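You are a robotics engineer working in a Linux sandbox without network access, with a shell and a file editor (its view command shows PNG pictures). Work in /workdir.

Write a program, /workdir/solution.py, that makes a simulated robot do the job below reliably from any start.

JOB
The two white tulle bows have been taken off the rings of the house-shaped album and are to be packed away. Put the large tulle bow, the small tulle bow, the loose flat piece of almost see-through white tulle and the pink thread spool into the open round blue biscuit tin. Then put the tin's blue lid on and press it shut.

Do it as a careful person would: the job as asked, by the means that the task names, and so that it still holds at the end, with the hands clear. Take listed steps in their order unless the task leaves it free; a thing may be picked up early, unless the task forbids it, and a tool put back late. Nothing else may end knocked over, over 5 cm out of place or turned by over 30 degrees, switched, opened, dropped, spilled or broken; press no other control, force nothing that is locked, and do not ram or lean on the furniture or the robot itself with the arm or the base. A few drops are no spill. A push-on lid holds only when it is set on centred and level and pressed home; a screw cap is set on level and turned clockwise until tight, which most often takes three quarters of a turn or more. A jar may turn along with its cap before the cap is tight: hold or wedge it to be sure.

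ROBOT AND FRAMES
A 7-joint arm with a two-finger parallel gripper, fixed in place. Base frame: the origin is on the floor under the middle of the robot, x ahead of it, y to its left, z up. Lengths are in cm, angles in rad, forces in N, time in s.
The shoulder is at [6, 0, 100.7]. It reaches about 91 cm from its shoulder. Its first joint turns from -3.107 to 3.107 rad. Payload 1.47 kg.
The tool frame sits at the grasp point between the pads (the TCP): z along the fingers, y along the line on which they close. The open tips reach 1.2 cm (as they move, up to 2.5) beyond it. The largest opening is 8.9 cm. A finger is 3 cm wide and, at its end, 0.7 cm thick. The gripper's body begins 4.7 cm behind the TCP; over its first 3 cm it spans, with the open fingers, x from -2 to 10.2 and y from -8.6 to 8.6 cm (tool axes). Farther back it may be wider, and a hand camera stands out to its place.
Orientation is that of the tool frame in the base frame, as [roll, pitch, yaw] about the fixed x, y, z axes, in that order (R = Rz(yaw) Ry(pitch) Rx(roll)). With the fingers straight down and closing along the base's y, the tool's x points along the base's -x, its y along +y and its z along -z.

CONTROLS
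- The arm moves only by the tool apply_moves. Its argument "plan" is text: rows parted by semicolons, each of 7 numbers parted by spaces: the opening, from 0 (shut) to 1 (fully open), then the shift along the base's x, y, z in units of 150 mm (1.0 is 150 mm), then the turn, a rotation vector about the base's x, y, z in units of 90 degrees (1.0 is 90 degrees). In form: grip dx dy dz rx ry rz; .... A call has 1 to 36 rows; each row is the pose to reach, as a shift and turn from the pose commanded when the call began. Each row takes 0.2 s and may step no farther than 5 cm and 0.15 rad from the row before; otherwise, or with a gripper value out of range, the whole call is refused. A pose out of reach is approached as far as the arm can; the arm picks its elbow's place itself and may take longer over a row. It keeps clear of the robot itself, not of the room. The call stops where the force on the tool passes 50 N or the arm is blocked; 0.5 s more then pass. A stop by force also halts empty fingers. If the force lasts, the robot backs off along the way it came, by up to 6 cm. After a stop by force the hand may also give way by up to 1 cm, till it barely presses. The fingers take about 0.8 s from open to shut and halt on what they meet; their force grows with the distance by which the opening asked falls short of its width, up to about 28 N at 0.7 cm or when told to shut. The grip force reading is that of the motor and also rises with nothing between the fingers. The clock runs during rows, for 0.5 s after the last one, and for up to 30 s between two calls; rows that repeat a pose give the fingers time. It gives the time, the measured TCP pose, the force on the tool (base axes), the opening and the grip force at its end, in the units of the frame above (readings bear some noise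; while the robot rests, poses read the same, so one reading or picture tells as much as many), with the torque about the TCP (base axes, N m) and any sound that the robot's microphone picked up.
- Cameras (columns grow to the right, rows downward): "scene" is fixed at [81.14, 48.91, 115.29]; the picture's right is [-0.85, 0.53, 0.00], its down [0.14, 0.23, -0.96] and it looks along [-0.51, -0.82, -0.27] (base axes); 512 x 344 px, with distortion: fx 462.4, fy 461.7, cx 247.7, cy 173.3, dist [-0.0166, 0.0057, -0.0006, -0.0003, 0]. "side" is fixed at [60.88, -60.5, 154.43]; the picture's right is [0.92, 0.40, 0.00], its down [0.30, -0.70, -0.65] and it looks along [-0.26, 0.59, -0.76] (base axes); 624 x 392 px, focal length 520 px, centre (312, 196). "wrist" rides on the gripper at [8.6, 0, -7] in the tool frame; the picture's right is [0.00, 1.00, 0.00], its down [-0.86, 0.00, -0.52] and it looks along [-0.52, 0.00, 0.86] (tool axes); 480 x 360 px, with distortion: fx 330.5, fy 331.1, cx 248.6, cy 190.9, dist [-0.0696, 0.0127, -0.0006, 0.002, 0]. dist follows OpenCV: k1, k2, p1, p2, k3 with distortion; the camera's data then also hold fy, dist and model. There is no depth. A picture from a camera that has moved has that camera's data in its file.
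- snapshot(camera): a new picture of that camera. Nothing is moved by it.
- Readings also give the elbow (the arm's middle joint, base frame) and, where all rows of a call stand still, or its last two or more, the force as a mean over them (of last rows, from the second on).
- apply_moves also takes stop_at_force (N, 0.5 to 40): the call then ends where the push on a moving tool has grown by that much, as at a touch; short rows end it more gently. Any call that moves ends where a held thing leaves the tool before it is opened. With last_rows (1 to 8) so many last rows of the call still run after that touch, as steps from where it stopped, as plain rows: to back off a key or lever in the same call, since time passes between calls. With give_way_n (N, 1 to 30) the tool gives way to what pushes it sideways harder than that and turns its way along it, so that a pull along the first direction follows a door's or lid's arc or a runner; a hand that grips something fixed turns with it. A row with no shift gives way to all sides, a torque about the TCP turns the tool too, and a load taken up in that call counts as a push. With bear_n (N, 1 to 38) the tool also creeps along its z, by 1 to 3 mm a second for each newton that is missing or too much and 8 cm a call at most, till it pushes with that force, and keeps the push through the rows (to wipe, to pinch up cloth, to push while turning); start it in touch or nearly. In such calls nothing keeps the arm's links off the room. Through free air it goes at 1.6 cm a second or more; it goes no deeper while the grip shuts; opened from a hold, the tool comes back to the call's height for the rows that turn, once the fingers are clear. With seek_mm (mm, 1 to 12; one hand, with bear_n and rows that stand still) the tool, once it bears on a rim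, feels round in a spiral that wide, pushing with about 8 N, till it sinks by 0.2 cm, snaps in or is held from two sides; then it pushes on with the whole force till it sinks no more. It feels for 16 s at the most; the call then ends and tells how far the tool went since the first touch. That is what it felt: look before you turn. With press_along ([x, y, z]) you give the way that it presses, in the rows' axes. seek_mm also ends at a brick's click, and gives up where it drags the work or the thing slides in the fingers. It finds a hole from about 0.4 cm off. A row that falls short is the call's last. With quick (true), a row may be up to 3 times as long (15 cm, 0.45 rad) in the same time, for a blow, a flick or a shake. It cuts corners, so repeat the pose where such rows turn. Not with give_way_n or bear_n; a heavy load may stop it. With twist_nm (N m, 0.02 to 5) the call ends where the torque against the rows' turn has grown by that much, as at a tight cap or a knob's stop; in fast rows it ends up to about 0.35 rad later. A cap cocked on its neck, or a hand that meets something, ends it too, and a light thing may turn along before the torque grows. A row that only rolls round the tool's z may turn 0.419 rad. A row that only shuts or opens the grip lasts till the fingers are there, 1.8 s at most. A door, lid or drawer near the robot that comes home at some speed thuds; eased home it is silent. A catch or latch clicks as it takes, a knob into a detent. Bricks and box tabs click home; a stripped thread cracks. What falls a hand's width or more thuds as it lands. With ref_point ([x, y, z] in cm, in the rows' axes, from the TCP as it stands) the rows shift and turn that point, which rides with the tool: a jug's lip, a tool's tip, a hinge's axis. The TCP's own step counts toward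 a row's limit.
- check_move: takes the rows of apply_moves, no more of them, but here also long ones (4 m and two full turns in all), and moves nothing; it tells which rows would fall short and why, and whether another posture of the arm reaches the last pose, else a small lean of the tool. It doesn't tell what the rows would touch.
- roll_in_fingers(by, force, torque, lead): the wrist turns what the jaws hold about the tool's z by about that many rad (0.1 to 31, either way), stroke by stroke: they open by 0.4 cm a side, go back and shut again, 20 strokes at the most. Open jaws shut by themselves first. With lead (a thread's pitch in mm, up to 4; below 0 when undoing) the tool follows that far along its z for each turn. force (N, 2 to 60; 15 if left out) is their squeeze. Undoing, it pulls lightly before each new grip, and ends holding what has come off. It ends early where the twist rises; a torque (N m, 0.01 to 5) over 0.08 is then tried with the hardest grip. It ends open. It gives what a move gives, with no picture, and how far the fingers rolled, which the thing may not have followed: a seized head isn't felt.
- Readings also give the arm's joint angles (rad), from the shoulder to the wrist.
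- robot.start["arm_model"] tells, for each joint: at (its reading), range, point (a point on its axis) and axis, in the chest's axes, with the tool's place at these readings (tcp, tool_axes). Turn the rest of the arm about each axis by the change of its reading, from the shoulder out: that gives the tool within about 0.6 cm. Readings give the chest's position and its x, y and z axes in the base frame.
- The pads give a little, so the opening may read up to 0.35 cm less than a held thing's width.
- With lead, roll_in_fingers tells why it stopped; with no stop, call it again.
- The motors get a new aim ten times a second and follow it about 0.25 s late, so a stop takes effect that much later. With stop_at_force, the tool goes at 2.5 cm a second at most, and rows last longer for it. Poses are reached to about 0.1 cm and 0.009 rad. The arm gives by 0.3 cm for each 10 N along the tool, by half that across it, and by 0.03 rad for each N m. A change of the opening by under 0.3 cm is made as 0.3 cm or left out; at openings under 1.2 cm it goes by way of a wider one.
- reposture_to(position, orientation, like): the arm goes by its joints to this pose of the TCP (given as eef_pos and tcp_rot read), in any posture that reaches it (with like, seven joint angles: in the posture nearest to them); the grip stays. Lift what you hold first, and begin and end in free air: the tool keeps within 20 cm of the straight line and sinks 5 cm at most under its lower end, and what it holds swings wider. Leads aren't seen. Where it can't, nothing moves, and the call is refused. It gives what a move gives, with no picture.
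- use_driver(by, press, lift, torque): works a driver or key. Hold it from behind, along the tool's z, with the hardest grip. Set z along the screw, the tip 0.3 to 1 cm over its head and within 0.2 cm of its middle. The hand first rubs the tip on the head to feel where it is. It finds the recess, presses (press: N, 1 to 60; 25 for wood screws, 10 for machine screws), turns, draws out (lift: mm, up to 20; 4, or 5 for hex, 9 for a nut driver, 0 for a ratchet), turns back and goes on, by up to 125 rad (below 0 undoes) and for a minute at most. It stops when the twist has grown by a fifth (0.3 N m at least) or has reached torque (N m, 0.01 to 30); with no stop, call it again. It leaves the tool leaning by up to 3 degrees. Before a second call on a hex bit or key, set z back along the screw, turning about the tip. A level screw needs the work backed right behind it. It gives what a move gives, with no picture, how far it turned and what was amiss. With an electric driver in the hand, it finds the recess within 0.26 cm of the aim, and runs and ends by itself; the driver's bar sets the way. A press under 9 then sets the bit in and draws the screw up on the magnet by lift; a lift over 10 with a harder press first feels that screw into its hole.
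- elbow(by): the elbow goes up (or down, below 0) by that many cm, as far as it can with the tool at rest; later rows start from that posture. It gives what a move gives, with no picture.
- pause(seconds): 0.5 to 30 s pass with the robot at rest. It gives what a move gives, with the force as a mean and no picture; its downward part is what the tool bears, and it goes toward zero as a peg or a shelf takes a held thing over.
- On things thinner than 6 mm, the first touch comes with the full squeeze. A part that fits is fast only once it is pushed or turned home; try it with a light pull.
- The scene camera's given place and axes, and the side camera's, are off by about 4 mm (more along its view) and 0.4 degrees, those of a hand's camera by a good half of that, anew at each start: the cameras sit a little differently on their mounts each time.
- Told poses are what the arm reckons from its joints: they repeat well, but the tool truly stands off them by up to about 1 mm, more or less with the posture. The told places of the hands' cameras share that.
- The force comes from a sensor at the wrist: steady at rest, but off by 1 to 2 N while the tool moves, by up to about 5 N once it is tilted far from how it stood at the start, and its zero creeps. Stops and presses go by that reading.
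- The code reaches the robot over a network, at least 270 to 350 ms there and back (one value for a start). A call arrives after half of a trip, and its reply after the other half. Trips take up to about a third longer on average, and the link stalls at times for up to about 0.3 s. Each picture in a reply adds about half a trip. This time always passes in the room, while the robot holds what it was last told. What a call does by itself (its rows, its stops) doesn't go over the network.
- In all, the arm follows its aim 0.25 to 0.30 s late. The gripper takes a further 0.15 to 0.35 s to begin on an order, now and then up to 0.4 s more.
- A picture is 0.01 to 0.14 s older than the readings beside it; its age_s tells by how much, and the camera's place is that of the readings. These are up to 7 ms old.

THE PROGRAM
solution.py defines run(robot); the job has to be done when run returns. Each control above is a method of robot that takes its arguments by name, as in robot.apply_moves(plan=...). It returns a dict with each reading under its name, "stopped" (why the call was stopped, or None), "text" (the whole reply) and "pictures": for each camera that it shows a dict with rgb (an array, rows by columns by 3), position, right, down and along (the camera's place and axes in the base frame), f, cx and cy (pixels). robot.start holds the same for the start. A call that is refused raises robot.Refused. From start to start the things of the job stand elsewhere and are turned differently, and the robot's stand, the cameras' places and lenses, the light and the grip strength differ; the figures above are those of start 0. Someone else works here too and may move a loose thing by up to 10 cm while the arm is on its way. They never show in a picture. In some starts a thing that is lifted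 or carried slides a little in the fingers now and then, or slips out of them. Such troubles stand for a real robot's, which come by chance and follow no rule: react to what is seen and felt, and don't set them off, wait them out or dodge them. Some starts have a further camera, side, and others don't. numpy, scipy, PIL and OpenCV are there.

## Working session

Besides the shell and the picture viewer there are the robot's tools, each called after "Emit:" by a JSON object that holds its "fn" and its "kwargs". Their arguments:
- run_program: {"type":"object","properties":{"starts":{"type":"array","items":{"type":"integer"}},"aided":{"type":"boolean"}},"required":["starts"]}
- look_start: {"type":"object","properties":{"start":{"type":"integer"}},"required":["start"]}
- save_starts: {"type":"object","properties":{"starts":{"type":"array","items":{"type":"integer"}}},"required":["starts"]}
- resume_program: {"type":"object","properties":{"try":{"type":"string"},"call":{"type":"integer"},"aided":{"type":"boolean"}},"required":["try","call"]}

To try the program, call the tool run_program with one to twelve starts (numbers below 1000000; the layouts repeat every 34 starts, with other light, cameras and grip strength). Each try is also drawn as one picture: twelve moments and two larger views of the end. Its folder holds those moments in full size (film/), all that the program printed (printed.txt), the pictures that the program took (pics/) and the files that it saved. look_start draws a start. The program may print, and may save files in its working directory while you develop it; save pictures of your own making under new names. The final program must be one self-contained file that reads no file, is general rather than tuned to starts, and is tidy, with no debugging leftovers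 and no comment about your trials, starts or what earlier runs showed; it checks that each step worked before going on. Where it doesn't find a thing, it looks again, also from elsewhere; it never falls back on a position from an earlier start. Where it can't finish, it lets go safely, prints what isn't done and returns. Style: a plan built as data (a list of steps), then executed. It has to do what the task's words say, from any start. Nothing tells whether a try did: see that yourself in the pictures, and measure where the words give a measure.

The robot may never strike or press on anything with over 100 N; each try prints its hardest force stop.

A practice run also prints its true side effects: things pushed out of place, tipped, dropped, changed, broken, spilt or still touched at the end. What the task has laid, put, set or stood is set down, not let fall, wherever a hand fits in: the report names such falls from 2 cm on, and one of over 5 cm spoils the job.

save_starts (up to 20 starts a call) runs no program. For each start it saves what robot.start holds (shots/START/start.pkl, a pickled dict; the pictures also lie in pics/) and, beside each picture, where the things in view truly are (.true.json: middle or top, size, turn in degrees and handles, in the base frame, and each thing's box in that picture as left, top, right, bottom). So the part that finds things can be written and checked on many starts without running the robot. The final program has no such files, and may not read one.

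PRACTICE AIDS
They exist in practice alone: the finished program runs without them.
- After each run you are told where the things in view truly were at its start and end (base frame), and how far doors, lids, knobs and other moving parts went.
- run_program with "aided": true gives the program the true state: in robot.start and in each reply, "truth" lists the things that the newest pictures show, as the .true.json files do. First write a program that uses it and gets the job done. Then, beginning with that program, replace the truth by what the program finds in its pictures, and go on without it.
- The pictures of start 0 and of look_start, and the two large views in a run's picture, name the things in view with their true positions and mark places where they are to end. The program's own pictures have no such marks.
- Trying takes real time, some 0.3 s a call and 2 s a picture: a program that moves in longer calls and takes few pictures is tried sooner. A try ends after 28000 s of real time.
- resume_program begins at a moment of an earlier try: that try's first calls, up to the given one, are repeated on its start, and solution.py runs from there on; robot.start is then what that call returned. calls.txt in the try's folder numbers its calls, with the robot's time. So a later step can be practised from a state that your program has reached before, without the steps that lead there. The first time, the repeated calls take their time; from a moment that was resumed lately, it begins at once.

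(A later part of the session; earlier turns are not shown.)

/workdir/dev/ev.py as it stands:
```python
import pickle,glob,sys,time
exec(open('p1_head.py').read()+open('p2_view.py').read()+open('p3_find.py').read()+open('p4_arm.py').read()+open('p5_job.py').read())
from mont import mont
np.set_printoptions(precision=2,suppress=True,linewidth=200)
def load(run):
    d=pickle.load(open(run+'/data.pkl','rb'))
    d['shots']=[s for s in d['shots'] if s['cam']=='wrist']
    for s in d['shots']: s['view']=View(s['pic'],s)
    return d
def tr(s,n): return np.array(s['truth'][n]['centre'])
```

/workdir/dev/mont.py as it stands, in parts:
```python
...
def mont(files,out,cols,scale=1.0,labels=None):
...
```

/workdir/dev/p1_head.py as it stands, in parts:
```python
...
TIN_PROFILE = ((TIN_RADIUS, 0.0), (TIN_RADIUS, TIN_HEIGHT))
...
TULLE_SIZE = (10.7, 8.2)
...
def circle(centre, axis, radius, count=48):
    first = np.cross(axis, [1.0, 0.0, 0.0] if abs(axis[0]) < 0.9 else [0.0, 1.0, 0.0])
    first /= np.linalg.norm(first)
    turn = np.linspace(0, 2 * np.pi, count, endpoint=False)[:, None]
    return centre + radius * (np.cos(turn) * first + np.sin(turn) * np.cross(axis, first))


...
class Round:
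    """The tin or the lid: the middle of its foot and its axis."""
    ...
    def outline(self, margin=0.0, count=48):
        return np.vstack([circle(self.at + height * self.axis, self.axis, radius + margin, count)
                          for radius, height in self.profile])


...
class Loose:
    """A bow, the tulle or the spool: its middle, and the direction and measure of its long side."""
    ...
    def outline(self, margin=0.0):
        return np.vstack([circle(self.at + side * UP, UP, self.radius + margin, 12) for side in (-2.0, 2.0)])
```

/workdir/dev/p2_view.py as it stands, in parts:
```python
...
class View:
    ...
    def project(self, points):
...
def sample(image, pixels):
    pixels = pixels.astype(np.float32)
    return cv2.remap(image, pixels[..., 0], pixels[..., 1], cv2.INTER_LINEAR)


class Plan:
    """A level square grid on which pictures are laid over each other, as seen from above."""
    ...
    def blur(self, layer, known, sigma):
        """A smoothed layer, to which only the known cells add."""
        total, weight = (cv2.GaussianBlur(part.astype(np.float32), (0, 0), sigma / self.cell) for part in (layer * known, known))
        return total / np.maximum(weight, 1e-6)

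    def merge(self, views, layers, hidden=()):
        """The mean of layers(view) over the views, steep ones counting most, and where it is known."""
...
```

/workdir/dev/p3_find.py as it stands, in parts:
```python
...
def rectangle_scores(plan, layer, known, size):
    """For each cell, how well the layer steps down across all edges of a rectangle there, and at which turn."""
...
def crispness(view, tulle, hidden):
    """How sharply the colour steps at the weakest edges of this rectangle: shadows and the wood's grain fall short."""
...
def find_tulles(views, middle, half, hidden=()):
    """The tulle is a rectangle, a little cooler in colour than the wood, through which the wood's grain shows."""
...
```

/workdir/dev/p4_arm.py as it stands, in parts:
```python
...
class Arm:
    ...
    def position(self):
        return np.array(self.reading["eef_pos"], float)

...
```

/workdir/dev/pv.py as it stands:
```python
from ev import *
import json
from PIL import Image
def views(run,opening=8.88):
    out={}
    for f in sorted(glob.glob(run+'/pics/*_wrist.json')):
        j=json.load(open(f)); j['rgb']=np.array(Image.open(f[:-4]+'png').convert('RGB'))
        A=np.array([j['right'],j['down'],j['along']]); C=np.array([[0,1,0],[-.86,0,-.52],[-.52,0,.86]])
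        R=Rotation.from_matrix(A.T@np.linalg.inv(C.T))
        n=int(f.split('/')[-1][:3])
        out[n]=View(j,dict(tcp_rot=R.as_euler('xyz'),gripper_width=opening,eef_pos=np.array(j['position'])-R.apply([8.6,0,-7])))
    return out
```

Emit:
{"fn": "run_program", "kwargs": {"starts": [114,115,116,117,118,119,120,121,122,123,124], "aided": false}}

```text
start 114: the program ran to its end; ended at 249 s after 138 calls; force stops 0; side effects: none; picture: runs/017_start114/film.png
truly, at the start (base frame, cm): tulle piece middle [40.4, -0.3, 76.3], its own corners [[35.8, 5.1, 76.0], [36.6, -5.6, 76.0], [44.8, -5.6, 76.0], [44.0, 5.1, 76.0]], 100% lying open; biscuit tin middle [42.0, 17.8, 78.5], turned -85.0 degrees; thread spool middle [24.3, 11.4, 78.1], turned 93.0 degrees; large tulle bow middle [51.4, 12.0, 77.2], its own corners [[53.1, 6.4, 77.7], [49.1, 12.9, 76.4], [54.1, 15.5, 77.3], [52.6, 17.7, 78.1]], 49% lying open; small tulle bow middle [56.0, 28.9, 76.7], its own corners [[57.9, 30.8, 79.1], [58.2, 28.7, 78.8], [57.6, 26.4, 78.4], [57.3, 32.0, 78.7]], 35% lying open; lid middle [40.0, 38.0, 77.7], turned -90.0 degrees; card tag middle [71.3, 25.6, 76.1], turned -86.0 degrees; card tag middle [70.8, 18.0, 76.1], turned -92.0 degrees; window frame middle [50.4, 55.5, 76.1], turned -93.0 degrees; card tag middle [71.2, 10.5, 76.1], turned -87.0 degrees; window backing middle [61.2, 55.5, 76.1], turned -88.0 degrees
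truly, at the end (base frame, cm): tulle piece middle [41.8, 17.8, 78.2], its own corners [[41.9, 24.2, 77.4], [36.1, 17.5, 79.5], [42.4, 12.5, 81.1], [47.1, 18.2, 79.0]], 83% lying open; biscuit tin middle [42.0, 17.8, 78.5], turned -85.0 degrees; thread spool middle [40.5, 21.1, 78.7], turned 86.0 degrees; large tulle bow middle [43.9, 20.5, 77.0], its own corners [[46.2, 21.6, 81.1], [43.3, 18.3, 76.4], [39.9, 20.7, 76.4], [38.4, 20.3, 76.5]], 45% lying open; small tulle bow middle [42.5, 15.4, 77.2], its own corners [[42.6, 12.5, 79.2], [42.9, 12.5, 77.9], [42.8, 12.3, 76.8], [46.1, 16.5, 78.8]], 37% lying open; lid middle [42.0, 17.8, 81.3], turned -113.0 degrees; card tag middle [70.8, 18.0, 76.1], turned -92.0 degrees; card tag middle [71.2, 10.5, 76.1], turned -87.0 degrees; card tag middle [71.3, 25.6, 76.1], turned -86.0 degrees; large tulle bow knot middle [60.3, -18.0, 95.4], turned to 0.0 degrees (shut 0.0, open 188.0)
truly, parts that move: large tulle bow knot turns from 0 (shut) to 188 (open) degrees: 0 at the start, 0 to 0 on the way, 0 at the end; album cover turns from 0 (shut) to 255 (open) degrees: 24.8 at the start, 24.8 to 24.8 on the way, 24.8 at the end; small tulle bow knot turns from 0 (shut) to 188 (open) degrees: 0 at the start, 0 to 0 on the way, 0 at the end; striped album page turns from 0 (shut) to 255 (open) degrees: 9.2 at the start, 9.2 to 9.2 on the way, 9.2 at the end; flowered album page turns from 0 (shut) to 255 (open) degrees: 9.6 at the start, 9.6 to 9.6 on the way, 9.6 at the end; dotted album page turns from 0 (shut) to 255 (open) degrees: 2.8 at the start, 2.8 to 2.8 on the way, 2.8 at the end
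Done: both bows, the tulle and the spool are in the tin, and its lid is pressed shut.

start 115: the program ran to its end; ended at 264 s after 140 calls; force stops 0; side effects: none; picture: runs/017_start115/film.png
truly, at the start (base frame, cm): tulle piece middle [45.4, -0.3, 76.3], its own corners [[40.8, 5.1, 76.0], [41.6, -5.6, 76.0], [49.8, -5.6, 76.0], [49.0, 5.1, 76.0]], 100% lying open; biscuit tin middle [33.6, 16.2, 78.5], turned 39.0 degrees; thread spool middle [32.2, 50.2, 78.1], turned 72.0 degrees; large tulle bow middle [56.4, 12.0, 77.2], its own corners [[58.1, 6.4, 77.7], [54.1, 12.9, 76.4], [59.1, 15.5, 77.3], [57.6, 17.7, 78.1]], 49% lying open; small tulle bow middle [61.0, 28.8, 76.7], its own corners [[62.9, 30.7, 79.1], [63.2, 28.7, 78.8], [62.6, 26.4, 78.4], [62.3, 32.0, 78.7]], 35% lying open; lid middle [45.0, 38.0, 77.7], turned -90.0 degrees; window frame middle [55.4, 55.5, 76.1], turned -93.0 degrees; window backing middle [66.2, 55.5, 76.1], turned -88.0 degrees
truly, at the end (base frame, cm): tulle piece middle [33.6, 16.4, 78.1], its own corners [[33.4, 22.7, 77.4], [28.2, 16.3, 80.0], [34.1, 10.6, 80.9], [38.8, 17.1, 79.0]], 85% lying open; biscuit tin middle [33.6, 16.2, 78.5], turned 39.0 degrees; thread spool middle [32.1, 18.9, 78.6], turned 38.0 degrees; large tulle bow middle [34.1, 11.8, 77.1], its own corners [[32.5, 11.2, 81.1], [34.0, 14.0, 76.4], [37.7, 12.5, 77.5], [38.3, 13.3, 79.0]], 41% lying open; small tulle bow middle [30.1, 15.3, 77.4], its own corners [[33.0, 15.1, 76.4], [32.7, 16.0, 76.8], [32.7, 14.8, 77.4], [32.9, 14.9, 76.6]], 22% lying open; lid middle [33.6, 16.2, 81.3], turned -105.0 degrees
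truly, parts that move: large tulle bow knot turns from 0 (shut) to 188 (open) degrees: 0 at the start, 0 to 0 on the way, 0 at the end; album cover turns from 0 (shut) to 255 (open) degrees: 24.8 at the start, 24.8 to 24.8 on the way, 24.8 at the end; striped album page turns from 0 (shut) to 255 (open) degrees: 9.2 at the start, 9.2 to 9.2 on the way, 9.2 at the end; flowered album page turns from 0 (shut) to 255 (open) degrees: 9.6 at the start, 9.6 to 9.6 on the way, 9.6 at the end; dotted album page turns from 0 (shut) to 255 (open) degrees: 2.8 at the start, 2.8 to 2.8 on the way, 2.8 at the end; small tulle bow knot turns from 0 (shut) to 188 (open) degrees: 0 at the start, 0 to 0 on the way, 0 at the end; desk lamp head turns from 0 (shut) to 50 (open) degrees: 0 at the start, 0 to 0 on the way, 0 at the end
Done: both bows, the tulle and the spool are in the tin, and its lid is pressed shut.

start 116: the program ran to its end; ended at 252 s after 136 calls; force stops 0; side effects: none; picture: runs/017_start116/film.png
truly, at the start (base frame, cm): tulle piece middle [45.4, -0.3, 76.3], its own corners [[40.8, 5.1, 76.0], [41.6, -5.6, 76.0], [49.8, -5.6, 76.0], [49.0, 5.1, 76.0]], 100% lying open; biscuit tin middle [35.8, 15.9, 78.5], turned -79.0 degrees; thread spool middle [26.1, 31.1, 78.1], turned 40.0 degrees; large tulle bow middle [56.4, 12.0, 77.2], its own corners [[58.1, 6.4, 77.7], [54.1, 12.9, 76.4], [59.1, 15.5, 77.3], [57.6, 17.7, 78.1]], 49% lying open; small tulle bow middle [61.0, 28.8, 76.7], its own corners [[62.9, 30.7, 79.1], [63.2, 28.7, 78.8], [62.6, 26.4, 78.4], [62.3, 32.0, 78.7]], 35% lying open; lid middle [45.0, 38.0, 77.7], turned -90.0 degrees; window frame middle [55.4, 55.5, 76.1], turned -93.0 degrees; window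 backing middle [66.2, 55.5, 76.1], turned -88.0 degrees; card tag middle [76.3, 25.6, 76.1], turned -86.0 degrees; card tag middle [75.8, 18.0, 76.1], turned -92.0 degrees
truly, at the end (base frame, cm): tulle piece middle [37.1, 16.9, 78.0], its own corners [[35.6, 22.3, 79.5], [32.0, 17.4, 76.4], [36.5, 10.7, 77.6], [41.7, 17.2, 81.1]], 77% lying open; biscuit tin middle [35.8, 15.9, 78.5], turned -79.0 degrees; thread spool middle [34.3, 18.8, 78.6], turned 10.0 degrees; large tulle bow middle [36.9, 12.2, 77.1], its own corners [[32.0, 12.1, 79.1], [37.0, 13.8, 77.2], [40.7, 13.3, 77.4], [41.2, 14.3, 78.8]], 43% lying open; small tulle bow middle [38.8, 19.6, 78.0], its own corners [[40.7, 16.7, 78.3], [38.4, 16.9, 77.2], [37.1, 17.3, 76.7], [40.8, 17.1, 80.1]], 30% lying open; lid middle [35.8, 15.9, 81.3], turned -107.0 degrees
truly, parts that move: large tulle bow knot turns from 0 (shut) to 188 (open) degrees: 0 at the start, 0 to 0 on the way, 0 at the end; album cover turns from 0 (shut) to 255 (open) degrees: 24.8 at the start, 24.8 to 24.8 on the way, 24.8 at the end; striped album page turns from 0 (shut) to 255 (open) degrees: 9.2 at the start, 9.2 to 9.2 on the way, 9.2 at the end; flowered album page turns from 0 (shut) to 255 (open) degrees: 9.6 at the start, 9.6 to 9.6 on the way, 9.6 at the end; dotted album page turns from 0 (shut) to 255 (open) degrees: 2.8 at the start, 2.8 to 2.8 on the way, 2.8 at the end; desk lamp head turns from 0 (shut) to 50 (open) degrees: 0 at the start, 0 to 0 on the way, 0 at the end; desk lamp arm turns from 0 (shut) to 55 (open) degrees: -0 at the start, -0 to -0 on the way, -0 at the end
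Done: both bows, the tulle and the spool are in the tin, and its lid is pressed shut.

start 117: the program ran to its end; ended at 269 s after 140 calls; force stops 0; side effects: none; picture: runs/017_start117/film.png
truly, at the start (base frame, cm): tulle piece middle [45.4, 4.7, 76.3], its own corners [[40.8, 10.1, 76.0], [41.6, -0.6, 76.0], [49.8, -0.6, 76.0], [49.0, 10.1, 76.0]], 100% lying open; biscuit tin middle [35.2, 27.2, 78.5], turned -177.0 degrees; thread spool middle [29.5, 38.3, 78.1], turned 180.0 degrees; large tulle bow middle [56.4, 17.0, 77.2], its own corners [[58.1, 11.4, 77.7], [54.1, 17.9, 76.4], [59.1, 20.5, 77.3], [57.6, 22.7, 78.1]], 49% lying open; small tulle bow middle [61.0, 33.8, 76.7], its own corners [[62.9, 35.7, 79.1], [63.2, 33.7, 78.8], [62.6, 31.4, 78.4], [62.3, 37.0, 78.7]], 35% lying open; album cover middle [62.9, -17.0, 86.0], turned to 24.8 degrees (shut 0.0, open 255.0); card tag middle [66.6, -12.6, 82.5], turned -100.0 degrees; striped album page middle [66.0, -17.0, 84.7], turned to 9.2 degrees (shut 0.0, open 255.0); flowered album page middle [66.5, -17.5, 85.0], turned to 9.6 degrees (shut 0.0, open 255.0); dotted album page middle [68.3, -17.7, 85.0], turned to 2.8 degrees (shut 0.0, open 255.0); mini album middle [68.1, -17.8, 86.6], turned -90.0 degrees; card tag middle [76.2, 15.5, 76.1], turned -87.0 degrees; lid middle [45.0, 43.0, 77.7], turned -90.0 degrees; card tag middle [75.8, 23.0, 76.1], turned -92.0 degrees
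truly, at the end (base frame, cm): tulle piece middle [35.5, 27.1, 77.1], its own corners [[31.8, 32.4, 76.9], [30.9, 23.5, 76.4], [38.5, 21.8, 76.4], [39.2, 31.2, 79.2]], 95% lying open; biscuit tin middle [35.2, 27.2, 78.5], turned -177.0 degrees; thread spool middle [33.0, 29.7, 78.6], turned 163.0 degrees; large tulle bow middle [40.4, 26.9, 78.3], its own corners [[37.9, 22.6, 79.9], [39.0, 27.0, 76.6], [40.4, 30.1, 80.3], [39.4, 31.4, 80.6]], 28% lying open; small tulle bow middle [36.4, 30.8, 77.0], its own corners [[37.6, 27.9, 77.4], [36.7, 27.9, 76.7], [36.1, 27.7, 76.4], [39.3, 31.0, 79.3]], 37% lying open; lid middle [35.3, 27.2, 81.2], turned -97.0 degrees
truly, parts that move: album cover turns from 0 (shut) to 255 (open) degrees: 24.8 at the start, 24.8 to 24.8 on the way, 24.8 at the end; striped album page turns from 0 (shut) to 255 (open) degrees: 9.2 at the start, 9.2 to 9.2 on the way, 9.2 at the end; flowered album page turns from 0 (shut) to 255 (open) degrees: 9.6 at the start, 9.6 to 9.6 on the way, 9.6 at the end; dotted album page turns from 0 (shut) to 255 (open) degrees: 2.8 at the start, 2.8 to 2.8 on the way, 2.8 at the end; large tulle bow knot turns from 0 (shut) to 188 (open) degrees: 0 at the start, 0 to 0 on the way, 0 at the end; small tulle bow knot turns from 0 (shut) to 188 (open) degrees: 0 at the start, 0 to 0 on the way, 0 at the end; desk lamp head turns from 0 (shut) to 50 (open) degrees: 0 at the start, 0 to 0 on the way, 0 at the end
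Done: both bows, the tulle and the spool are in the tin, and its lid is pressed shut.

start 118: the program ran to its end; ended at 317 s after 164 calls; force stops 0; side effects: none; picture: runs/017_start118/film.png
truly, at the start (base frame, cm): tulle piece middle [40.4, -5.3, 76.3], its own corners [[35.8, 0.1, 76.0], [36.6, -10.6, 76.0], [44.8, -10.6, 76.0], [44.0, 0.1, 76.0]], 100% lying open; biscuit tin middle [25.9, 16.0, 78.5], turned 9.0 degrees; thread spool middle [27.8, 40.0, 78.1], turned -170.0 degrees; large tulle bow middle [51.4, 7.0, 77.2], its own corners [[53.1, 1.4, 77.7], [49.1, 7.9, 76.4], [54.1, 10.5, 77.3], [52.6, 12.7, 78.1]], 49% lying open; small tulle bow middle [56.0, 23.8, 76.7], its own corners [[57.9, 25.8, 79.1], [58.2, 23.7, 78.8], [57.6, 21.4, 78.4], [57.3, 27.0, 78.7]], 35% lying open; lid middle [40.0, 33.0, 77.7], turned -90.0 degrees
truly, at the end (base frame, cm): tulle piece middle [27.0, 17.8, 78.2], its own corners [[23.6, 22.0, 80.4], [22.2, 16.8, 76.4], [28.3, 11.5, 77.7], [31.4, 20.2, 81.1]], 78% lying open; biscuit tin middle [25.9, 16.0, 78.5], turned 9.0 degrees; thread spool middle [23.9, 18.5, 78.6], turned 170.0 degrees; large tulle bow middle [27.2, 13.5, 76.9], its own corners [[24.6, 10.9, 80.4], [27.9, 15.8, 76.4], [30.7, 13.2, 78.1], [31.1, 14.2, 79.6]], 48% lying open; small tulle bow middle [28.0, 20.6, 77.8], its own corners [[28.3, 17.7, 77.0], [27.4, 18.1, 76.7], [26.7, 18.2, 76.4], [30.4, 18.7, 79.5]], 28% lying open; lid middle [25.9, 16.0, 81.3], turned -99.0 degrees
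truly, parts that move: desk lamp head turns from 0 (shut) to 50 (open) degrees: 0 at the start, 0 to 0 on the way, 0 at the end; album cover turns from 0 (shut) to 255 (open) degrees: 24.8 at the start, 24.8 to 24.8 on the way, 24.8 at the end; striped album page turns from 0 (shut) to 255 (open) degrees: 9.2 at the start, 9.2 to 9.2 on the way, 9.2 at the end; flowered album page turns from 0 (shut) to 255 (open) degrees: 9.6 at the start, 9.6 to 9.6 on the way, 9.6 at the end; dotted album page turns from 0 (shut) to 255 (open) degrees: 2.8 at the start, 2.8 to 2.8 on the way, 2.8 at the end; small tulle bow knot turns from 0 (shut) to 188 (open) degrees: 0 at the start, 0 to 0 on the way, 0 at the end; large tulle bow knot turns from 0 (shut) to 188 (open) degrees: 0 at the start, 0 to 0 on the way, 0 at the end; punch lever turns from 0 (shut) to 32 (open) degrees: -0 at the start, -0 to -0 on the way, -0 at the end
Setback (put the lid on): the lid doesn't sit square in the fingers
Done: both bows, the tulle and the spool are in the tin, and its lid is pressed shut.

start 119: the program ran to its end; ended at 708 s after 390 calls; force stops 0; side effects: none; picture: runs/017_start119/film.png
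truly, at the start (base frame, cm): tulle piece middle [40.4, -5.3, 76.3], its own corners [[35.8, 0.1, 76.0], [36.6, -10.6, 76.0], [44.8, -10.6, 76.0], [44.0, 0.1, 76.0]], 100% lying open; biscuit tin middle [29.4, 10.5, 78.5], turned 67.0 degrees; thread spool middle [19.9, 42.1, 78.1], turned 79.0 degrees; large tulle bow middle [51.4, 7.0, 77.2], its own corners [[53.1, 1.4, 77.7], [49.1, 7.9, 76.4], [54.1, 10.5, 77.3], [52.6, 12.7, 78.1]], 49% lying open; small tulle bow middle [56.0, 23.9, 76.7], its own corners [[57.9, 25.8, 79.1], [58.2, 23.7, 78.8], [57.6, 21.4, 78.4], [57.3, 27.0, 78.7]], 35% lying open; lid middle [40.0, 33.0, 77.7], turned -90.0 degrees; card tag middle [71.3, 20.6, 76.1], turned -86.0 degrees; window frame middle [50.4, 50.5, 76.1], turned -93.0 degrees; card tag middle [70.8, 13.0, 76.1], turned -92.0 degrees
truly, at the end (base frame, cm): tulle piece middle [40.4, -5.3, 76.3], its own corners [[35.8, 0.1, 76.0], [36.6, -10.6, 76.0], [44.8, -10.6, 76.0], [44.0, 0.1, 76.0]], 100% lying open; biscuit tin middle [29.4, 10.5, 78.5], turned 67.0 degrees; thread spool middle [19.9, 42.1, 78.1], turned 79.0 degrees; large tulle bow middle [51.4, 7.0, 77.2], its own corners [[53.1, 1.4, 77.7], [49.1, 7.9, 76.4], [54.1, 10.5, 77.3], [52.6, 12.7, 78.1]], 49% lying open; small tulle bow middle [56.0, 23.9, 76.7], its own corners [[57.9, 25.8, 79.1], [58.2, 23.7, 78.8], [57.6, 21.4, 78.4], [57.3, 27.0, 78.7]], 35% lying open; lid middle [40.0, 33.0, 77.7], turned -90.0 degrees
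truly, parts that move: album cover turns from 0 (shut) to 255 (open) degrees: 24.8 at the start, 24.8 to 24.8 on the way, 24.8 at the end; striped album page turns from 0 (shut) to 255 (open) degrees: 9.2 at the start, 9.2 to 9.2 on the way, 9.2 at the end; flowered album page turns from 0 (shut) to 255 (open) degrees: 9.6 at the start, 9.6 to 9.6 on the way, 9.6 at the end; dotted album page turns from 0 (shut) to 255 (open) degrees: 2.8 at the start, 2.8 to 2.8 on the way, 2.8 at the end; small tulle bow knot turns from 0 (shut) to 188 (open) degrees: 0 at the start, 0 to 0 on the way, 0 at the end; large tulle bow knot turns from 0 (shut) to 188 (open) degrees: 0 at the start, 0 to 0 on the way, 0 at the end
Setback (find the things): the tulle piece is not to be seen
Setback (find the things): the tulle piece is not to be seen
Setback (find the things): the tulle piece is not to be seen
Setback (find the things): the tulle piece is not to be seen
Setback (find the things): the tulle piece is not to be seen
Setback (find the things): the tulle piece is not to be seen
Not done: find the things; put the large tulle bow into the tin; put the small tulle bow into the tin; put the tulle piece into the tin; put the thread spool into the tin; put the lid on; press the lid shut; take the hand clear.

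start 120: the program ran to its end; ended at 256 s after 136 calls; force stops 0; side effects: none; picture: runs/017_start120/film.png
truly, at the start (base frame, cm): tulle piece middle [40.4, 4.7, 76.3], its own corners [[35.8, 10.1, 76.0], [36.6, -0.6, 76.0], [44.8, -0.6, 76.0], [44.0, 10.1, 76.0]], 100% lying open; biscuit tin middle [38.5, 20.3, 78.5], turned 147.0 degrees; thread spool middle [21.7, 37.6, 78.1], turned -101.0 degrees; large tulle bow middle [51.3, 17.0, 77.2], its own corners [[53.1, 11.4, 77.7], [49.1, 17.9, 76.4], [54.1, 20.5, 77.3], [52.6, 22.7, 78.1]], 51% lying open; small tulle bow middle [56.0, 33.8, 76.7], its own corners [[57.9, 35.8, 79.1], [58.2, 33.7, 78.8], [57.6, 31.4, 78.4], [57.3, 37.0, 78.7]], 35% lying open; lid middle [40.0, 43.0, 77.7], turned -90.0 degrees
truly, at the end (base frame, cm): tulle piece middle [38.1, 20.2, 78.2], its own corners [[39.9, 26.5, 76.4], [32.8, 21.4, 79.9], [36.4, 14.2, 80.1], [43.8, 20.0, 78.8]], 92% lying open; biscuit tin middle [38.5, 20.3, 78.5], turned 147.0 degrees; thread spool middle [36.5, 23.3, 78.7], turned -139.0 degrees; large tulle bow middle [39.7, 16.9, 77.2], its own corners [[35.0, 15.7, 79.5], [40.5, 18.7, 76.4], [43.3, 17.1, 79.1], [43.4, 18.1, 80.6]], 41% lying open; small tulle bow middle [36.7, 20.9, 76.8], its own corners [[38.5, 18.2, 77.0], [37.5, 18.5, 77.8], [36.3, 18.3, 77.8], [39.8, 19.0, 77.8]], 35% lying open; lid middle [38.5, 20.3, 81.3], turned -111.0 degrees; large tulle bow knot middle [60.3, -13.0, 95.4], turned to 0.0 degrees (shut 0.0, open 188.0); card tag middle [70.8, 23.0, 76.1], turned -92.0 degrees; card tag middle [71.2, 15.5, 76.1], turned -87.0 degrees; card tag middle [71.3, 30.6, 76.1], turned -86.0 degrees; card tag middle [61.6, -12.6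, 82.5], turned -100.0 degrees; album cover middle [57.9, -17.0, 86.0], turned to 24.8 degrees (shut 0.0, open 255.0)
truly, parts that move: large tulle bow knot turns from 0 (shut) to 188 (open) degrees: 0 at the start, 0 to 0 on the way, 0 at the end; album cover turns from 0 (shut) to 255 (open) degrees: 24.8 at the start, 24.8 to 24.8 on the way, 24.8 at the end; striped album page turns from 0 (shut) to 255 (open) degrees: 9.2 at the start, 9.2 to 9.2 on the way, 9.2 at the end; flowered album page turns from 0 (shut) to 255 (open) degrees: 9.6 at the start, 9.6 to 9.6 on the way, 9.6 at the end; dotted album page turns from 0 (shut) to 255 (open) degrees: 2.8 at the start, 2.8 to 2.8 on the way, 2.8 at the end; small tulle bow knot turns from 0 (shut) to 188 (open) degrees: 0 at the start, 0 to 0 on the way, 0 at the end; desk lamp head turns from 0 (shut) to 50 (open) degrees: 0 at the start, 0 to 0 on the way, 0 at the end
Done: both bows, the tulle and the spool are in the tin, and its lid is pressed shut.

start 121: the program ran to its end; ended at 266 s after 140 calls; force stops 0; side effects: none; picture: runs/017_start121/film.png
truly, at the start (base frame, cm): tulle piece middle [40.4, -0.3, 76.3], its own corners [[35.8, 5.1, 76.0], [36.6, -5.6, 76.0], [44.8, -5.6, 76.0], [44.0, 5.1, 76.0]], 100% lying open; biscuit tin middle [24.6, 18.8, 78.5], turned 173.0 degrees; thread spool middle [41.4, 49.1, 78.1], turned 97.0 degrees; large tulle bow middle [51.4, 12.0, 77.2], its own corners [[53.1, 6.4, 77.7], [49.1, 12.9, 76.4], [54.1, 15.5, 77.3], [52.6, 17.7, 78.1]], 49% lying open; small tulle bow middle [56.0, 28.8, 76.7], its own corners [[57.9, 30.8, 79.1], [58.2, 28.7, 78.8], [57.6, 26.4, 78.4], [57.3, 32.0, 78.7]], 35% lying open; large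 tulle bow knot middle [60.3, -18.0, 95.4], turned to 0.0 degrees (shut 0.0, open 188.0); small tulle bow knot middle [58.8, -26.6, 95.4], turned to 0.0 degrees (shut 0.0, open 188.0); album cover middle [57.9, -22.0, 86.0], turned to 24.8 degrees (shut 0.0, open 255.0); card tag middle [61.6, -17.6, 82.5], turned -100.0 degrees; striped album page middle [61.0, -22.0, 84.7], turned to 9.2 degrees (shut 0.0, open 255.0); flowered album page middle [61.5, -22.5, 85.0], turned to 9.6 degrees (shut 0.0, open 255.0); dotted album page middle [63.3, -22.7, 85.0], turned to 2.8 degrees (shut 0.0, open 255.0); mini album middle [63.1, -22.8, 86.6], turned -90.0 degrees; craft mat top [65.0, -22.5, 76.1], turned -90.0 degrees; card tag middle [71.2, 10.5, 76.1], turned -87.0 degrees
truly, at the end (base frame, cm): tulle piece middle [24.7, 20.3, 77.9], its own corners [[23.7, 25.2, 80.3], [19.4, 19.1, 78.1], [25.9, 14.4, 78.9], [30.0, 22.0, 79.4]], 82% lying open; biscuit tin middle [24.6, 18.8, 78.5], turned 173.0 degrees; thread spool middle [22.2, 21.2, 78.6], turned 113.0 degrees; large tulle bow middle [25.5, 16.2, 77.0], its own corners [[21.9, 13.7, 80.1], [26.5, 18.3, 76.4], [29.3, 15.7, 78.1], [29.8, 16.2, 79.7]], 48% lying open; small tulle bow middle [20.2, 16.9, 77.8], its own corners [[22.8, 18.3, 76.6], [21.8, 18.6, 79.9], [21.8, 16.7, 80.4], [22.7, 17.9, 76.5]], 22% lying open; lid middle [24.6, 18.8, 81.3], turned -94.0 degrees
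truly, parts that move: large tulle bow knot turns from 0 (shut) to 188 (open) degrees: 0 at the start, 0 to 0 on the way, 0 at the end; small tulle bow knot turns from 0 (shut) to 188 (open) degrees: 0 at the start, 0 to 0 on the way, 0 at the end; album cover turns from 0 (shut) to 255 (open) degrees: 24.8 at the start, 24.8 to 24.8 on the way, 24.8 at the end; striped album page turns from 0 (shut) to 255 (open) degrees: 9.2 at the start, 9.2 to 9.2 on the way, 9.2 at the end; flowered album page turns from 0 (shut) to 255 (open) degrees: 9.6 at the start, 9.6 to 9.6 on the way, 9.6 at the end; dotted album page turns from 0 (shut) to 255 (open) degrees: 2.8 at the start, 2.8 to 2.8 on the way, 2.8 at the end; desk lamp head turns from 0 (shut) to 50 (open) degrees: 0 at the start, 0 to 0 on the way, 0 at the end; punch lever turns from 0 (shut) to 32 (open) degrees: -0 at the start, -0 to -0 on the way, -0 at the end
Done: both bows, the tulle and the spool are in the tin, and its lid is pressed shut.

start 122: the program ran to its end; ended at 249 s after 135 calls; force stops 0; side effects: none; picture: runs/017_start122/film.png
truly, at the start (base frame, cm): tulle piece middle [40.4, -0.3, 76.3], its own corners [[35.8, 5.1, 76.0], [36.6, -5.6, 76.0], [44.8, -5.6, 76.0], [44.0, 5.1, 76.0]], 100% lying open; biscuit tin middle [37.3, 14.6, 78.5], turned 113.0 degrees; thread spool middle [37.3, 51.3, 78.1], turned -150.0 degrees; large tulle bow middle [51.4, 12.0, 77.2], its own corners [[53.1, 6.4, 77.7], [49.1, 12.9, 76.4], [54.1, 15.5, 77.3], [52.6, 17.7, 78.1]], 49% lying open; small tulle bow middle [56.0, 28.8, 76.7], its own corners [[57.9, 30.8, 79.1], [58.2, 28.7, 78.8], [57.6, 26.4, 78.4], [57.3, 32.0, 78.7]], 35% lying open; small tulle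 bow knot middle [58.8, -26.6, 95.4], turned to 0.0 degrees (shut 0.0, open 188.0); album cover middle [57.9, -22.0, 86.0], turned to 24.8 degrees (shut 0.0, open 255.0); striped album page middle [61.0, -22.0, 84.7], turned to 9.2 degrees (shut 0.0, open 255.0); flowered album page middle [61.5, -22.5, 85.0], turned to 9.6 degrees (shut 0.0, open 255.0); dotted album page middle [63.3, -22.7, 85.0], turned to 2.8 degrees (shut 0.0, open 255.0); mini album middle [63.1, -22.8, 86.6], turned -90.0 degrees
truly, at the end (base frame, cm): tulle piece middle [36.0, 14.2, 77.6], its own corners [[33.9, 19.9, 76.6], [31.0, 13.2, 79.3], [37.4, 8.5, 79.5], [40.5, 16.4, 78.7]], 81% lying open; biscuit tin middle [37.3, 14.6, 78.5], turned 113.0 degrees; thread spool middle [36.3, 17.8, 78.6], turned 176.0 degrees; large tulle bow middle [39.9, 12.9, 77.2], its own corners [[39.2, 9.3, 80.8], [39.6, 15.1, 76.5], [42.7, 15.6, 78.7], [41.5, 16.3, 80.8]], 44% lying open; small tulle bow middle [33.6, 11.4, 77.7], its own corners [[35.7, 13.6, 76.4], [35.8, 13.0, 77.1], [36.2, 11.9, 77.6], [35.8, 13.3, 76.5]], 22% lying open; lid middle [37.3, 14.6, 81.3], turned -114.0 degrees; card tag middle [70.8, 18.0, 76.1], turned -92.0 degrees; card tag middle [71.2, 10.5, 76.1], turned -87.0 degrees; card tag middle [71.3, 25.6, 76.1], turned -86.0 degrees; card tag middle [61.6, -17.6, 82.5], turned -100.0 degrees; album cover middle [57.9, -22.0, 86.0], turned to 24.8 degrees (shut 0.0, open 255.0)
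truly, parts that move: small tulle bow knot turns from 0 (shut) to 188 (open) degrees: 0 at the start, 0 to 0 on the way, 0 at the end; album cover turns from 0 (shut) to 255 (open) degrees: 24.8 at the start, 24.8 to 24.8 on the way, 24.8 at the end; striped album page turns from 0 (shut) to 255 (open) degrees: 9.2 at the start, 9.2 to 9.2 on the way, 9.2 at the end; flowered album page turns from 0 (shut) to 255 (open) degrees: 9.6 at the start, 9.6 to 9.6 on the way, 9.6 at the end; dotted album page turns from 0 (shut) to 255 (open) degrees: 2.8 at the start, 2.8 to 2.8 on the way, 2.8 at the end; desk lamp head turns from 0 (shut) to 50 (open) degrees: 0 at the start, 0 to 0 on the way, 0 at the end; large tulle bow knot turns from 0 (shut) to 188 (open) degrees: 0 at the start, 0 to 0 on the way, 0 at the end; glue gun switch turns from -12 (shut) to 12 (open) degrees: -12 at the start, -12 to -12 on the way, -12 at the end
Done: both bows, the tulle and the spool are in the tin, and its lid is pressed shut.

start 123: the program ran to its end; ended at 259 s after 146 calls; force stops 0; side effects: none; picture: runs/017_start123/film.png
truly, at the start (base frame, cm): tulle piece middle [40.4, -0.3, 76.3], its own corners [[35.8, 5.1, 76.0], [36.6, -5.6, 76.0], [44.8, -5.6, 76.0], [44.0, 5.1, 76.0]], 100% lying open; biscuit tin middle [40.7, 16.6, 78.5], turned -79.0 degrees; thread spool middle [27.1, 11.1, 78.1], turned 41.0 degrees; large tulle bow middle [51.4, 12.0, 77.2], its own corners [[53.1, 6.4, 77.7], [49.1, 12.9, 76.4], [54.1, 15.5, 77.3], [52.6, 17.7, 78.1]], 49% lying open; small tulle bow middle [56.0, 28.8, 76.7], its own corners [[57.9, 30.8, 79.1], [58.2, 28.7, 78.8], [57.6, 26.4, 78.4], [57.3, 32.0, 78.7]], 35% lying open; album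 cover middle [57.9, -22.0, 86.0], turned to 24.8 degrees (shut 0.0, open 255.0); card tag middle [61.6, -17.6, 82.5], turned -100.0 degrees; lid middle [40.0, 38.0, 77.7], turned -90.0 degrees; striped album page middle [61.0, -22.0, 84.7], turned to 9.2 degrees (shut 0.0, open 255.0); card tag middle [71.2, 10.5, 76.1], turned -87.0 degrees; flowered album page middle [61.5, -22.5, 85.0], turned to 9.6 degrees (shut 0.0, open 255.0); card tag middle [70.8, 18.0, 76.1], turned -92.0 degrees; dotted album page middle [63.3, -22.7, 85.0], turned to 2.8 degrees (shut 0.0, open 255.0); mini album middle [63.1, -22.8, 86.6], turned -90.0 degrees; card tag middle [71.3, 25.6, 76.1], turned -86.0 degrees
truly, at the end (base frame, cm): tulle piece middle [40.7, 16.9, 77.5], its own corners [[41.0, 22.9, 78.4], [34.7, 16.9, 77.8], [39.7, 10.4, 77.4], [45.6, 16.7, 79.9]], 94% lying open; biscuit tin middle [40.7, 16.6, 78.5], turned -78.0 degrees; thread spool middle [39.2, 19.8, 78.6], turned 14.0 degrees; large tulle bow middle [44.1, 13.4, 78.0], its own corners [[40.4, 12.6, 77.7], [44.4, 15.5, 79.2], [42.2, 10.6, 77.4], [40.4, 12.9, 78.6]], 31% lying open; small tulle bow middle [44.2, 18.9, 77.6], its own corners [[43.5, 15.7, 76.6], [44.3, 16.0, 76.8], [43.7, 15.9, 76.6], [44.8, 18.3, 81.1]], 33% lying open; lid middle [40.7, 16.6, 81.3], turned -113.0 degrees; card tag middle [70.8, 18.0, 76.1], turned -92.0 degrees; card tag middle [71.2, 10.5, 76.1], turned -87.0 degrees; card tag middle [71.3, 25.6, 76.1], turned -86.0 degrees; desk lamp head middle [82.8, 20.7, 114.1], turned to 0.0 degrees (shut 0.0, open 50.0); card tag middle [61.6, -17.6, 82.5], turned -100.0 degrees
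truly, parts that move: album cover turns from 0 (shut) to 255 (open) degrees: 24.8 at the start, 24.8 to 24.8 on the way, 24.8 at the end; striped album page turns from 0 (shut) to 255 (open) degrees: 9.2 at the start, 9.2 to 9.2 on the way, 9.2 at the end; flowered album page turns from 0 (shut) to 255 (open) degrees: 9.6 at the start, 9.6 to 9.6 on the way, 9.6 at the end; dotted album page turns from 0 (shut) to 255 (open) degrees: 2.8 at the start, 2.8 to 2.8 on the way, 2.8 at the end; desk lamp head turns from 0 (shut) to 50 (open) degrees: 0 at the start, 0 to 0 on the way, 0 at the end; large tulle bow knot turns from 0 (shut) to 188 (open) degrees: 0 at the start, 0 to 0 on the way, 0 at the end; desk lamp arm turns from 0 (shut) to 55 (open) degrees: -0 at the start, -0 to -0 on the way, -0 at the end
Done: both bows, the tulle and the spool are in the tin, and its lid is pressed shut.

start 124: the program ran to its end; ended at 253 s after 135 calls; force stops 0; side effects: none; picture: runs/017_start124/film.png
truly, at the start (base frame, cm): tulle piece middle [45.4, -0.3, 76.3], its own corners [[40.8, 5.1, 76.0], [41.6, -5.6, 76.0], [49.8, -5.6, 76.0], [49.0, 5.1, 76.0]], 100% lying open; biscuit tin middle [46.5, 14.3, 78.5], turned -166.0 degrees; thread spool middle [30.5, 41.4, 78.1], turned -99.0 degrees; large tulle bow middle [56.3, 12.0, 77.2], its own corners [[58.1, 6.4, 77.7], [54.1, 12.9, 76.4], [59.1, 15.5, 77.3], [57.6, 17.7, 78.1]], 51% lying open; small tulle bow middle [61.0, 28.8, 76.7], its own corners [[62.9, 30.7, 79.1], [63.2, 28.7, 78.8], [62.6, 26.4, 78.4], [62.3, 32.0, 78.7]], 35% lying open; lid middle [45.0, 38.0, 77.7], turned -90.0 degrees; large tulle bow knot middle [65.3, -18.0, 95.4], turned to 0.0 degrees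 (shut 0.0, open 188.0)
truly, at the end (base frame, cm): tulle piece middle [47.3, 14.7, 78.3], its own corners [[46.4, 20.2, 76.5], [42.0, 15.2, 79.1], [46.7, 8.8, 80.8], [52.8, 15.7, 78.6]], 79% lying open; biscuit tin middle [46.6, 14.4, 78.5], turned -166.0 degrees; thread spool middle [45.1, 18.0, 78.7], turned -140.0 degrees; large tulle bow middle [49.3, 11.4, 77.3], its own corners [[47.3, 9.2, 80.8], [50.5, 13.3, 76.4], [52.0, 11.5, 79.7], [51.9, 13.0, 81.0]], 37% lying open; small tulle bow middle [47.0, 15.5, 76.8], its own corners [[48.0, 12.2, 77.9], [46.9, 12.5, 77.7], [44.9, 12.6, 77.3], [51.6, 16.2, 78.1]], 46% lying open; lid middle [46.6, 14.4, 81.3], turned -116.0 degrees; large tulle bow knot middle [65.3, -18.0, 95.4], turned to 0.0 degrees (shut 0.0, open 188.0); card tag middle [75.8, 18.0, 76.1], turned -92.0 degrees; card tag middle [76.2, 10.5, 76.1], turned -87.0 degrees; card tag middle [76.3, 25.6, 76.1], turned -86.0 degrees; card tag middle [66.6, -17.6, 82.5], turned -100.0 degrees; album cover middle [62.9, -22.0, 86.0], turned to 24.8 degrees (shut 0.0, open 255.0); desk lamp head middle [87.8, 20.7, 114.1], turned to 0.0 degrees (shut 0.0, open 50.0); striped album page middle [66.0, -22.0, 84.7], turned to 9.2 degrees (shut 0.0, open 255.0); small tulle bow knot middle [63.8, -26.6, 95.4], turned to 0.0 degrees (shut 0.0, open 188.0)
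truly, parts that move: large tulle bow knot turns from 0 (shut) to 188 (open) degrees: 0 at the start, 0 to 0 on the way, 0 at the end; small tulle bow knot turns from 0 (shut) to 188 (open) degrees: 0 at the start, 0 to 0 on the way, 0 at the end; album cover turns from 0 (shut) to 255 (open) degrees: 24.8 at the start, 24.8 to 24.8 on the way, 24.8 at the end; striped album page turns from 0 (shut) to 255 (open) degrees: 9.2 at the start, 9.2 to 9.2 on the way, 9.2 at the end; flowered album page turns from 0 (shut) to 255 (open) degrees: 9.6 at the start, 9.6 to 9.6 on the way, 9.6 at the end; dotted album page turns from 0 (shut) to 255 (open) degrees: 2.8 at the start, 2.8 to 2.8 on the way, 2.8 at the end; striped photo flap turns from 0 (shut) to 165 (open) degrees: 0 at the start, 0 to 0 on the way, 0 at the end; desk lamp head turns from 0 (shut) to 50 (open) degrees: 0 at the start, 0 to 0 on the way, 0 at the end
Done: both bows, the tulle and the spool are in the tin, and its lid is pressed shut.
```

```bash
cd /workdir/dev; cat > t12.py <<'E'
from pv import *
V=views('/workdir/runs/017_start119')
p=np.array([40.4,-5.3,76.2]); T=Loose(p,np.radians(94.3),10.7)
hid=[Round(TIN_PROFILE,np.array([29.4,10.5,76])).outline(.3)]
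ims=[];lab=[]
for n,v in V.items():
    if n>160: break
    px=v.project(p); vis=sample(v.free,px[None,None])[0,0]
    if vis>0:
        b=find_tulles([v],p,4.0,hid)
        plan=Plan(p,13,76.2,.33); (cool,),known=plan.merge([v],lambda v:[v.coolness],hid); cool=cool-plan.blur(cool,known,4.0)
        sc,tu=rectangle_scores(plan,cool,known,TULLE_SIZE); c=sc.shape[0]//2
        print(n,v.position.round(0),px.round(0),'rect %.3f crisp %.3f'%(sc[c-2:c+3,c-2:c+3].max(),crispness(v,T,hid)),[(x.at.round(1)) for x in b])
        if len(ims)<12:
            im=v.rgb[...,::-1].astype(np.uint8).copy(); cv2.circle(im,tuple(px.astype(int)),90,(0,255,0),1); ims.append(im); lab.append(n)
mont(ims,'m.png',4,0.8,lab)
E
python t12.py
```

```text
8 [ 35.  11. 116.] [114. 210.] rect 0.072 crisp 0.067 [array([39.9, -5.1, 76.2])]
11 [ 37.  -4. 116.] [249. 211.] rect 0.061 crisp 0.070 [array([40.3, -5.1, 76.2])]
13 [ 31. -18. 116.] [372. 144.] rect 0.049 crisp 0.058 [array([40.3, -5.1, 76.2])]
18 [ 41.  -3. 113.] [230.  28.] rect 0.057 crisp 0.053 []
20 [ 39.  13. 113.] [65. 34.] rect 0.068 crisp 0.062 [array([40.6, -5.1, 76.2])]
28 [ 24.  22. 109.] [275. 267.] rect 0.090 crisp 0.072 [array([40.3, -5.1, 76.2])]
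36 [ 39.   9. 109.] [98. 30.] rect 0.067 crisp 0.088 [array([40.9, -5.1, 76.2])]
41 [ 39.   5. 109.] [251. 109.] rect 0.074 crisp 0.085 [array([40.3, -5.1, 76.2])]
52 [ 26.  19. 112.] [  2. 151.] rect 0.073 crisp 0.098 []
54 [ 32.   9. 113.] [126. 198.] rect 0.083 crisp 0.080 [array([40.3, -5.1, 76.2])]
57 [ 33.  -3. 112.] [259. 190.] rect 0.058 crisp 0.064 [array([40.3, -5.1, 76.2])]
59 [ 29. -15. 113.] [381. 128.] rect 0.050 crisp 0.063 [array([40.3, -5.4, 76.2])]
61 [ 21. -23. 112.] [473.  17.] rect -1.000 crisp 0.000 []
90 [ 35.  11. 116.] [112. 210.] rect 0.072 crisp 0.064 [array([39.9, -5.1, 76.2])]
93 [ 37.  -4. 116.] [250. 210.] rect 0.061 crisp 0.066 [array([40.3, -5.1, 76.2])]
95 [ 31. -18. 116.] [371. 143.] rect 0.048 crisp 0.057 [array([40.3, -5.4, 76.2])]
100 [ 41.  -4. 113.] [229.  28.] rect 0.056 crisp 0.051 []
102 [ 39.  13. 113.] [67. 35.] rect 0.066 crisp 0.059 [array([40.9, -5.1, 76.2])]
109 [ 24.  22. 109.] [273. 266.] rect 0.089 crisp 0.075 [array([40.3, -5.1, 76.2])]
116 [ 39.   9. 109.] [97. 31.] rect 0.067 crisp 0.089 [array([40.9, -5.1, 76.2])]
121 [ 39.   5. 109.] [249. 106.] rect 0.074 crisp 0.085 [array([40.3, -5.1, 76.2])]
131 [ 26.  19. 113.] [  3. 149.] rect 0.073 crisp 0.096 []
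133 [ 32.   9. 113.] [126. 200.] rect 0.084 crisp 0.081 [array([40.3, -5.1, 76.2])]
135 [ 33.  -3. 113.] [260. 193.] rect 0.058 crisp 0.067 [array([40.3, -5.1, 76.2])]
138 [ 29. -15. 113.] [380. 126.] rect 0.050 crisp 0.063 [array([40.3, -5.4, 76.2])]
140 [ 21. -23. 112.] [473.  14.] rect -1.000 crisp 0.000 []
```

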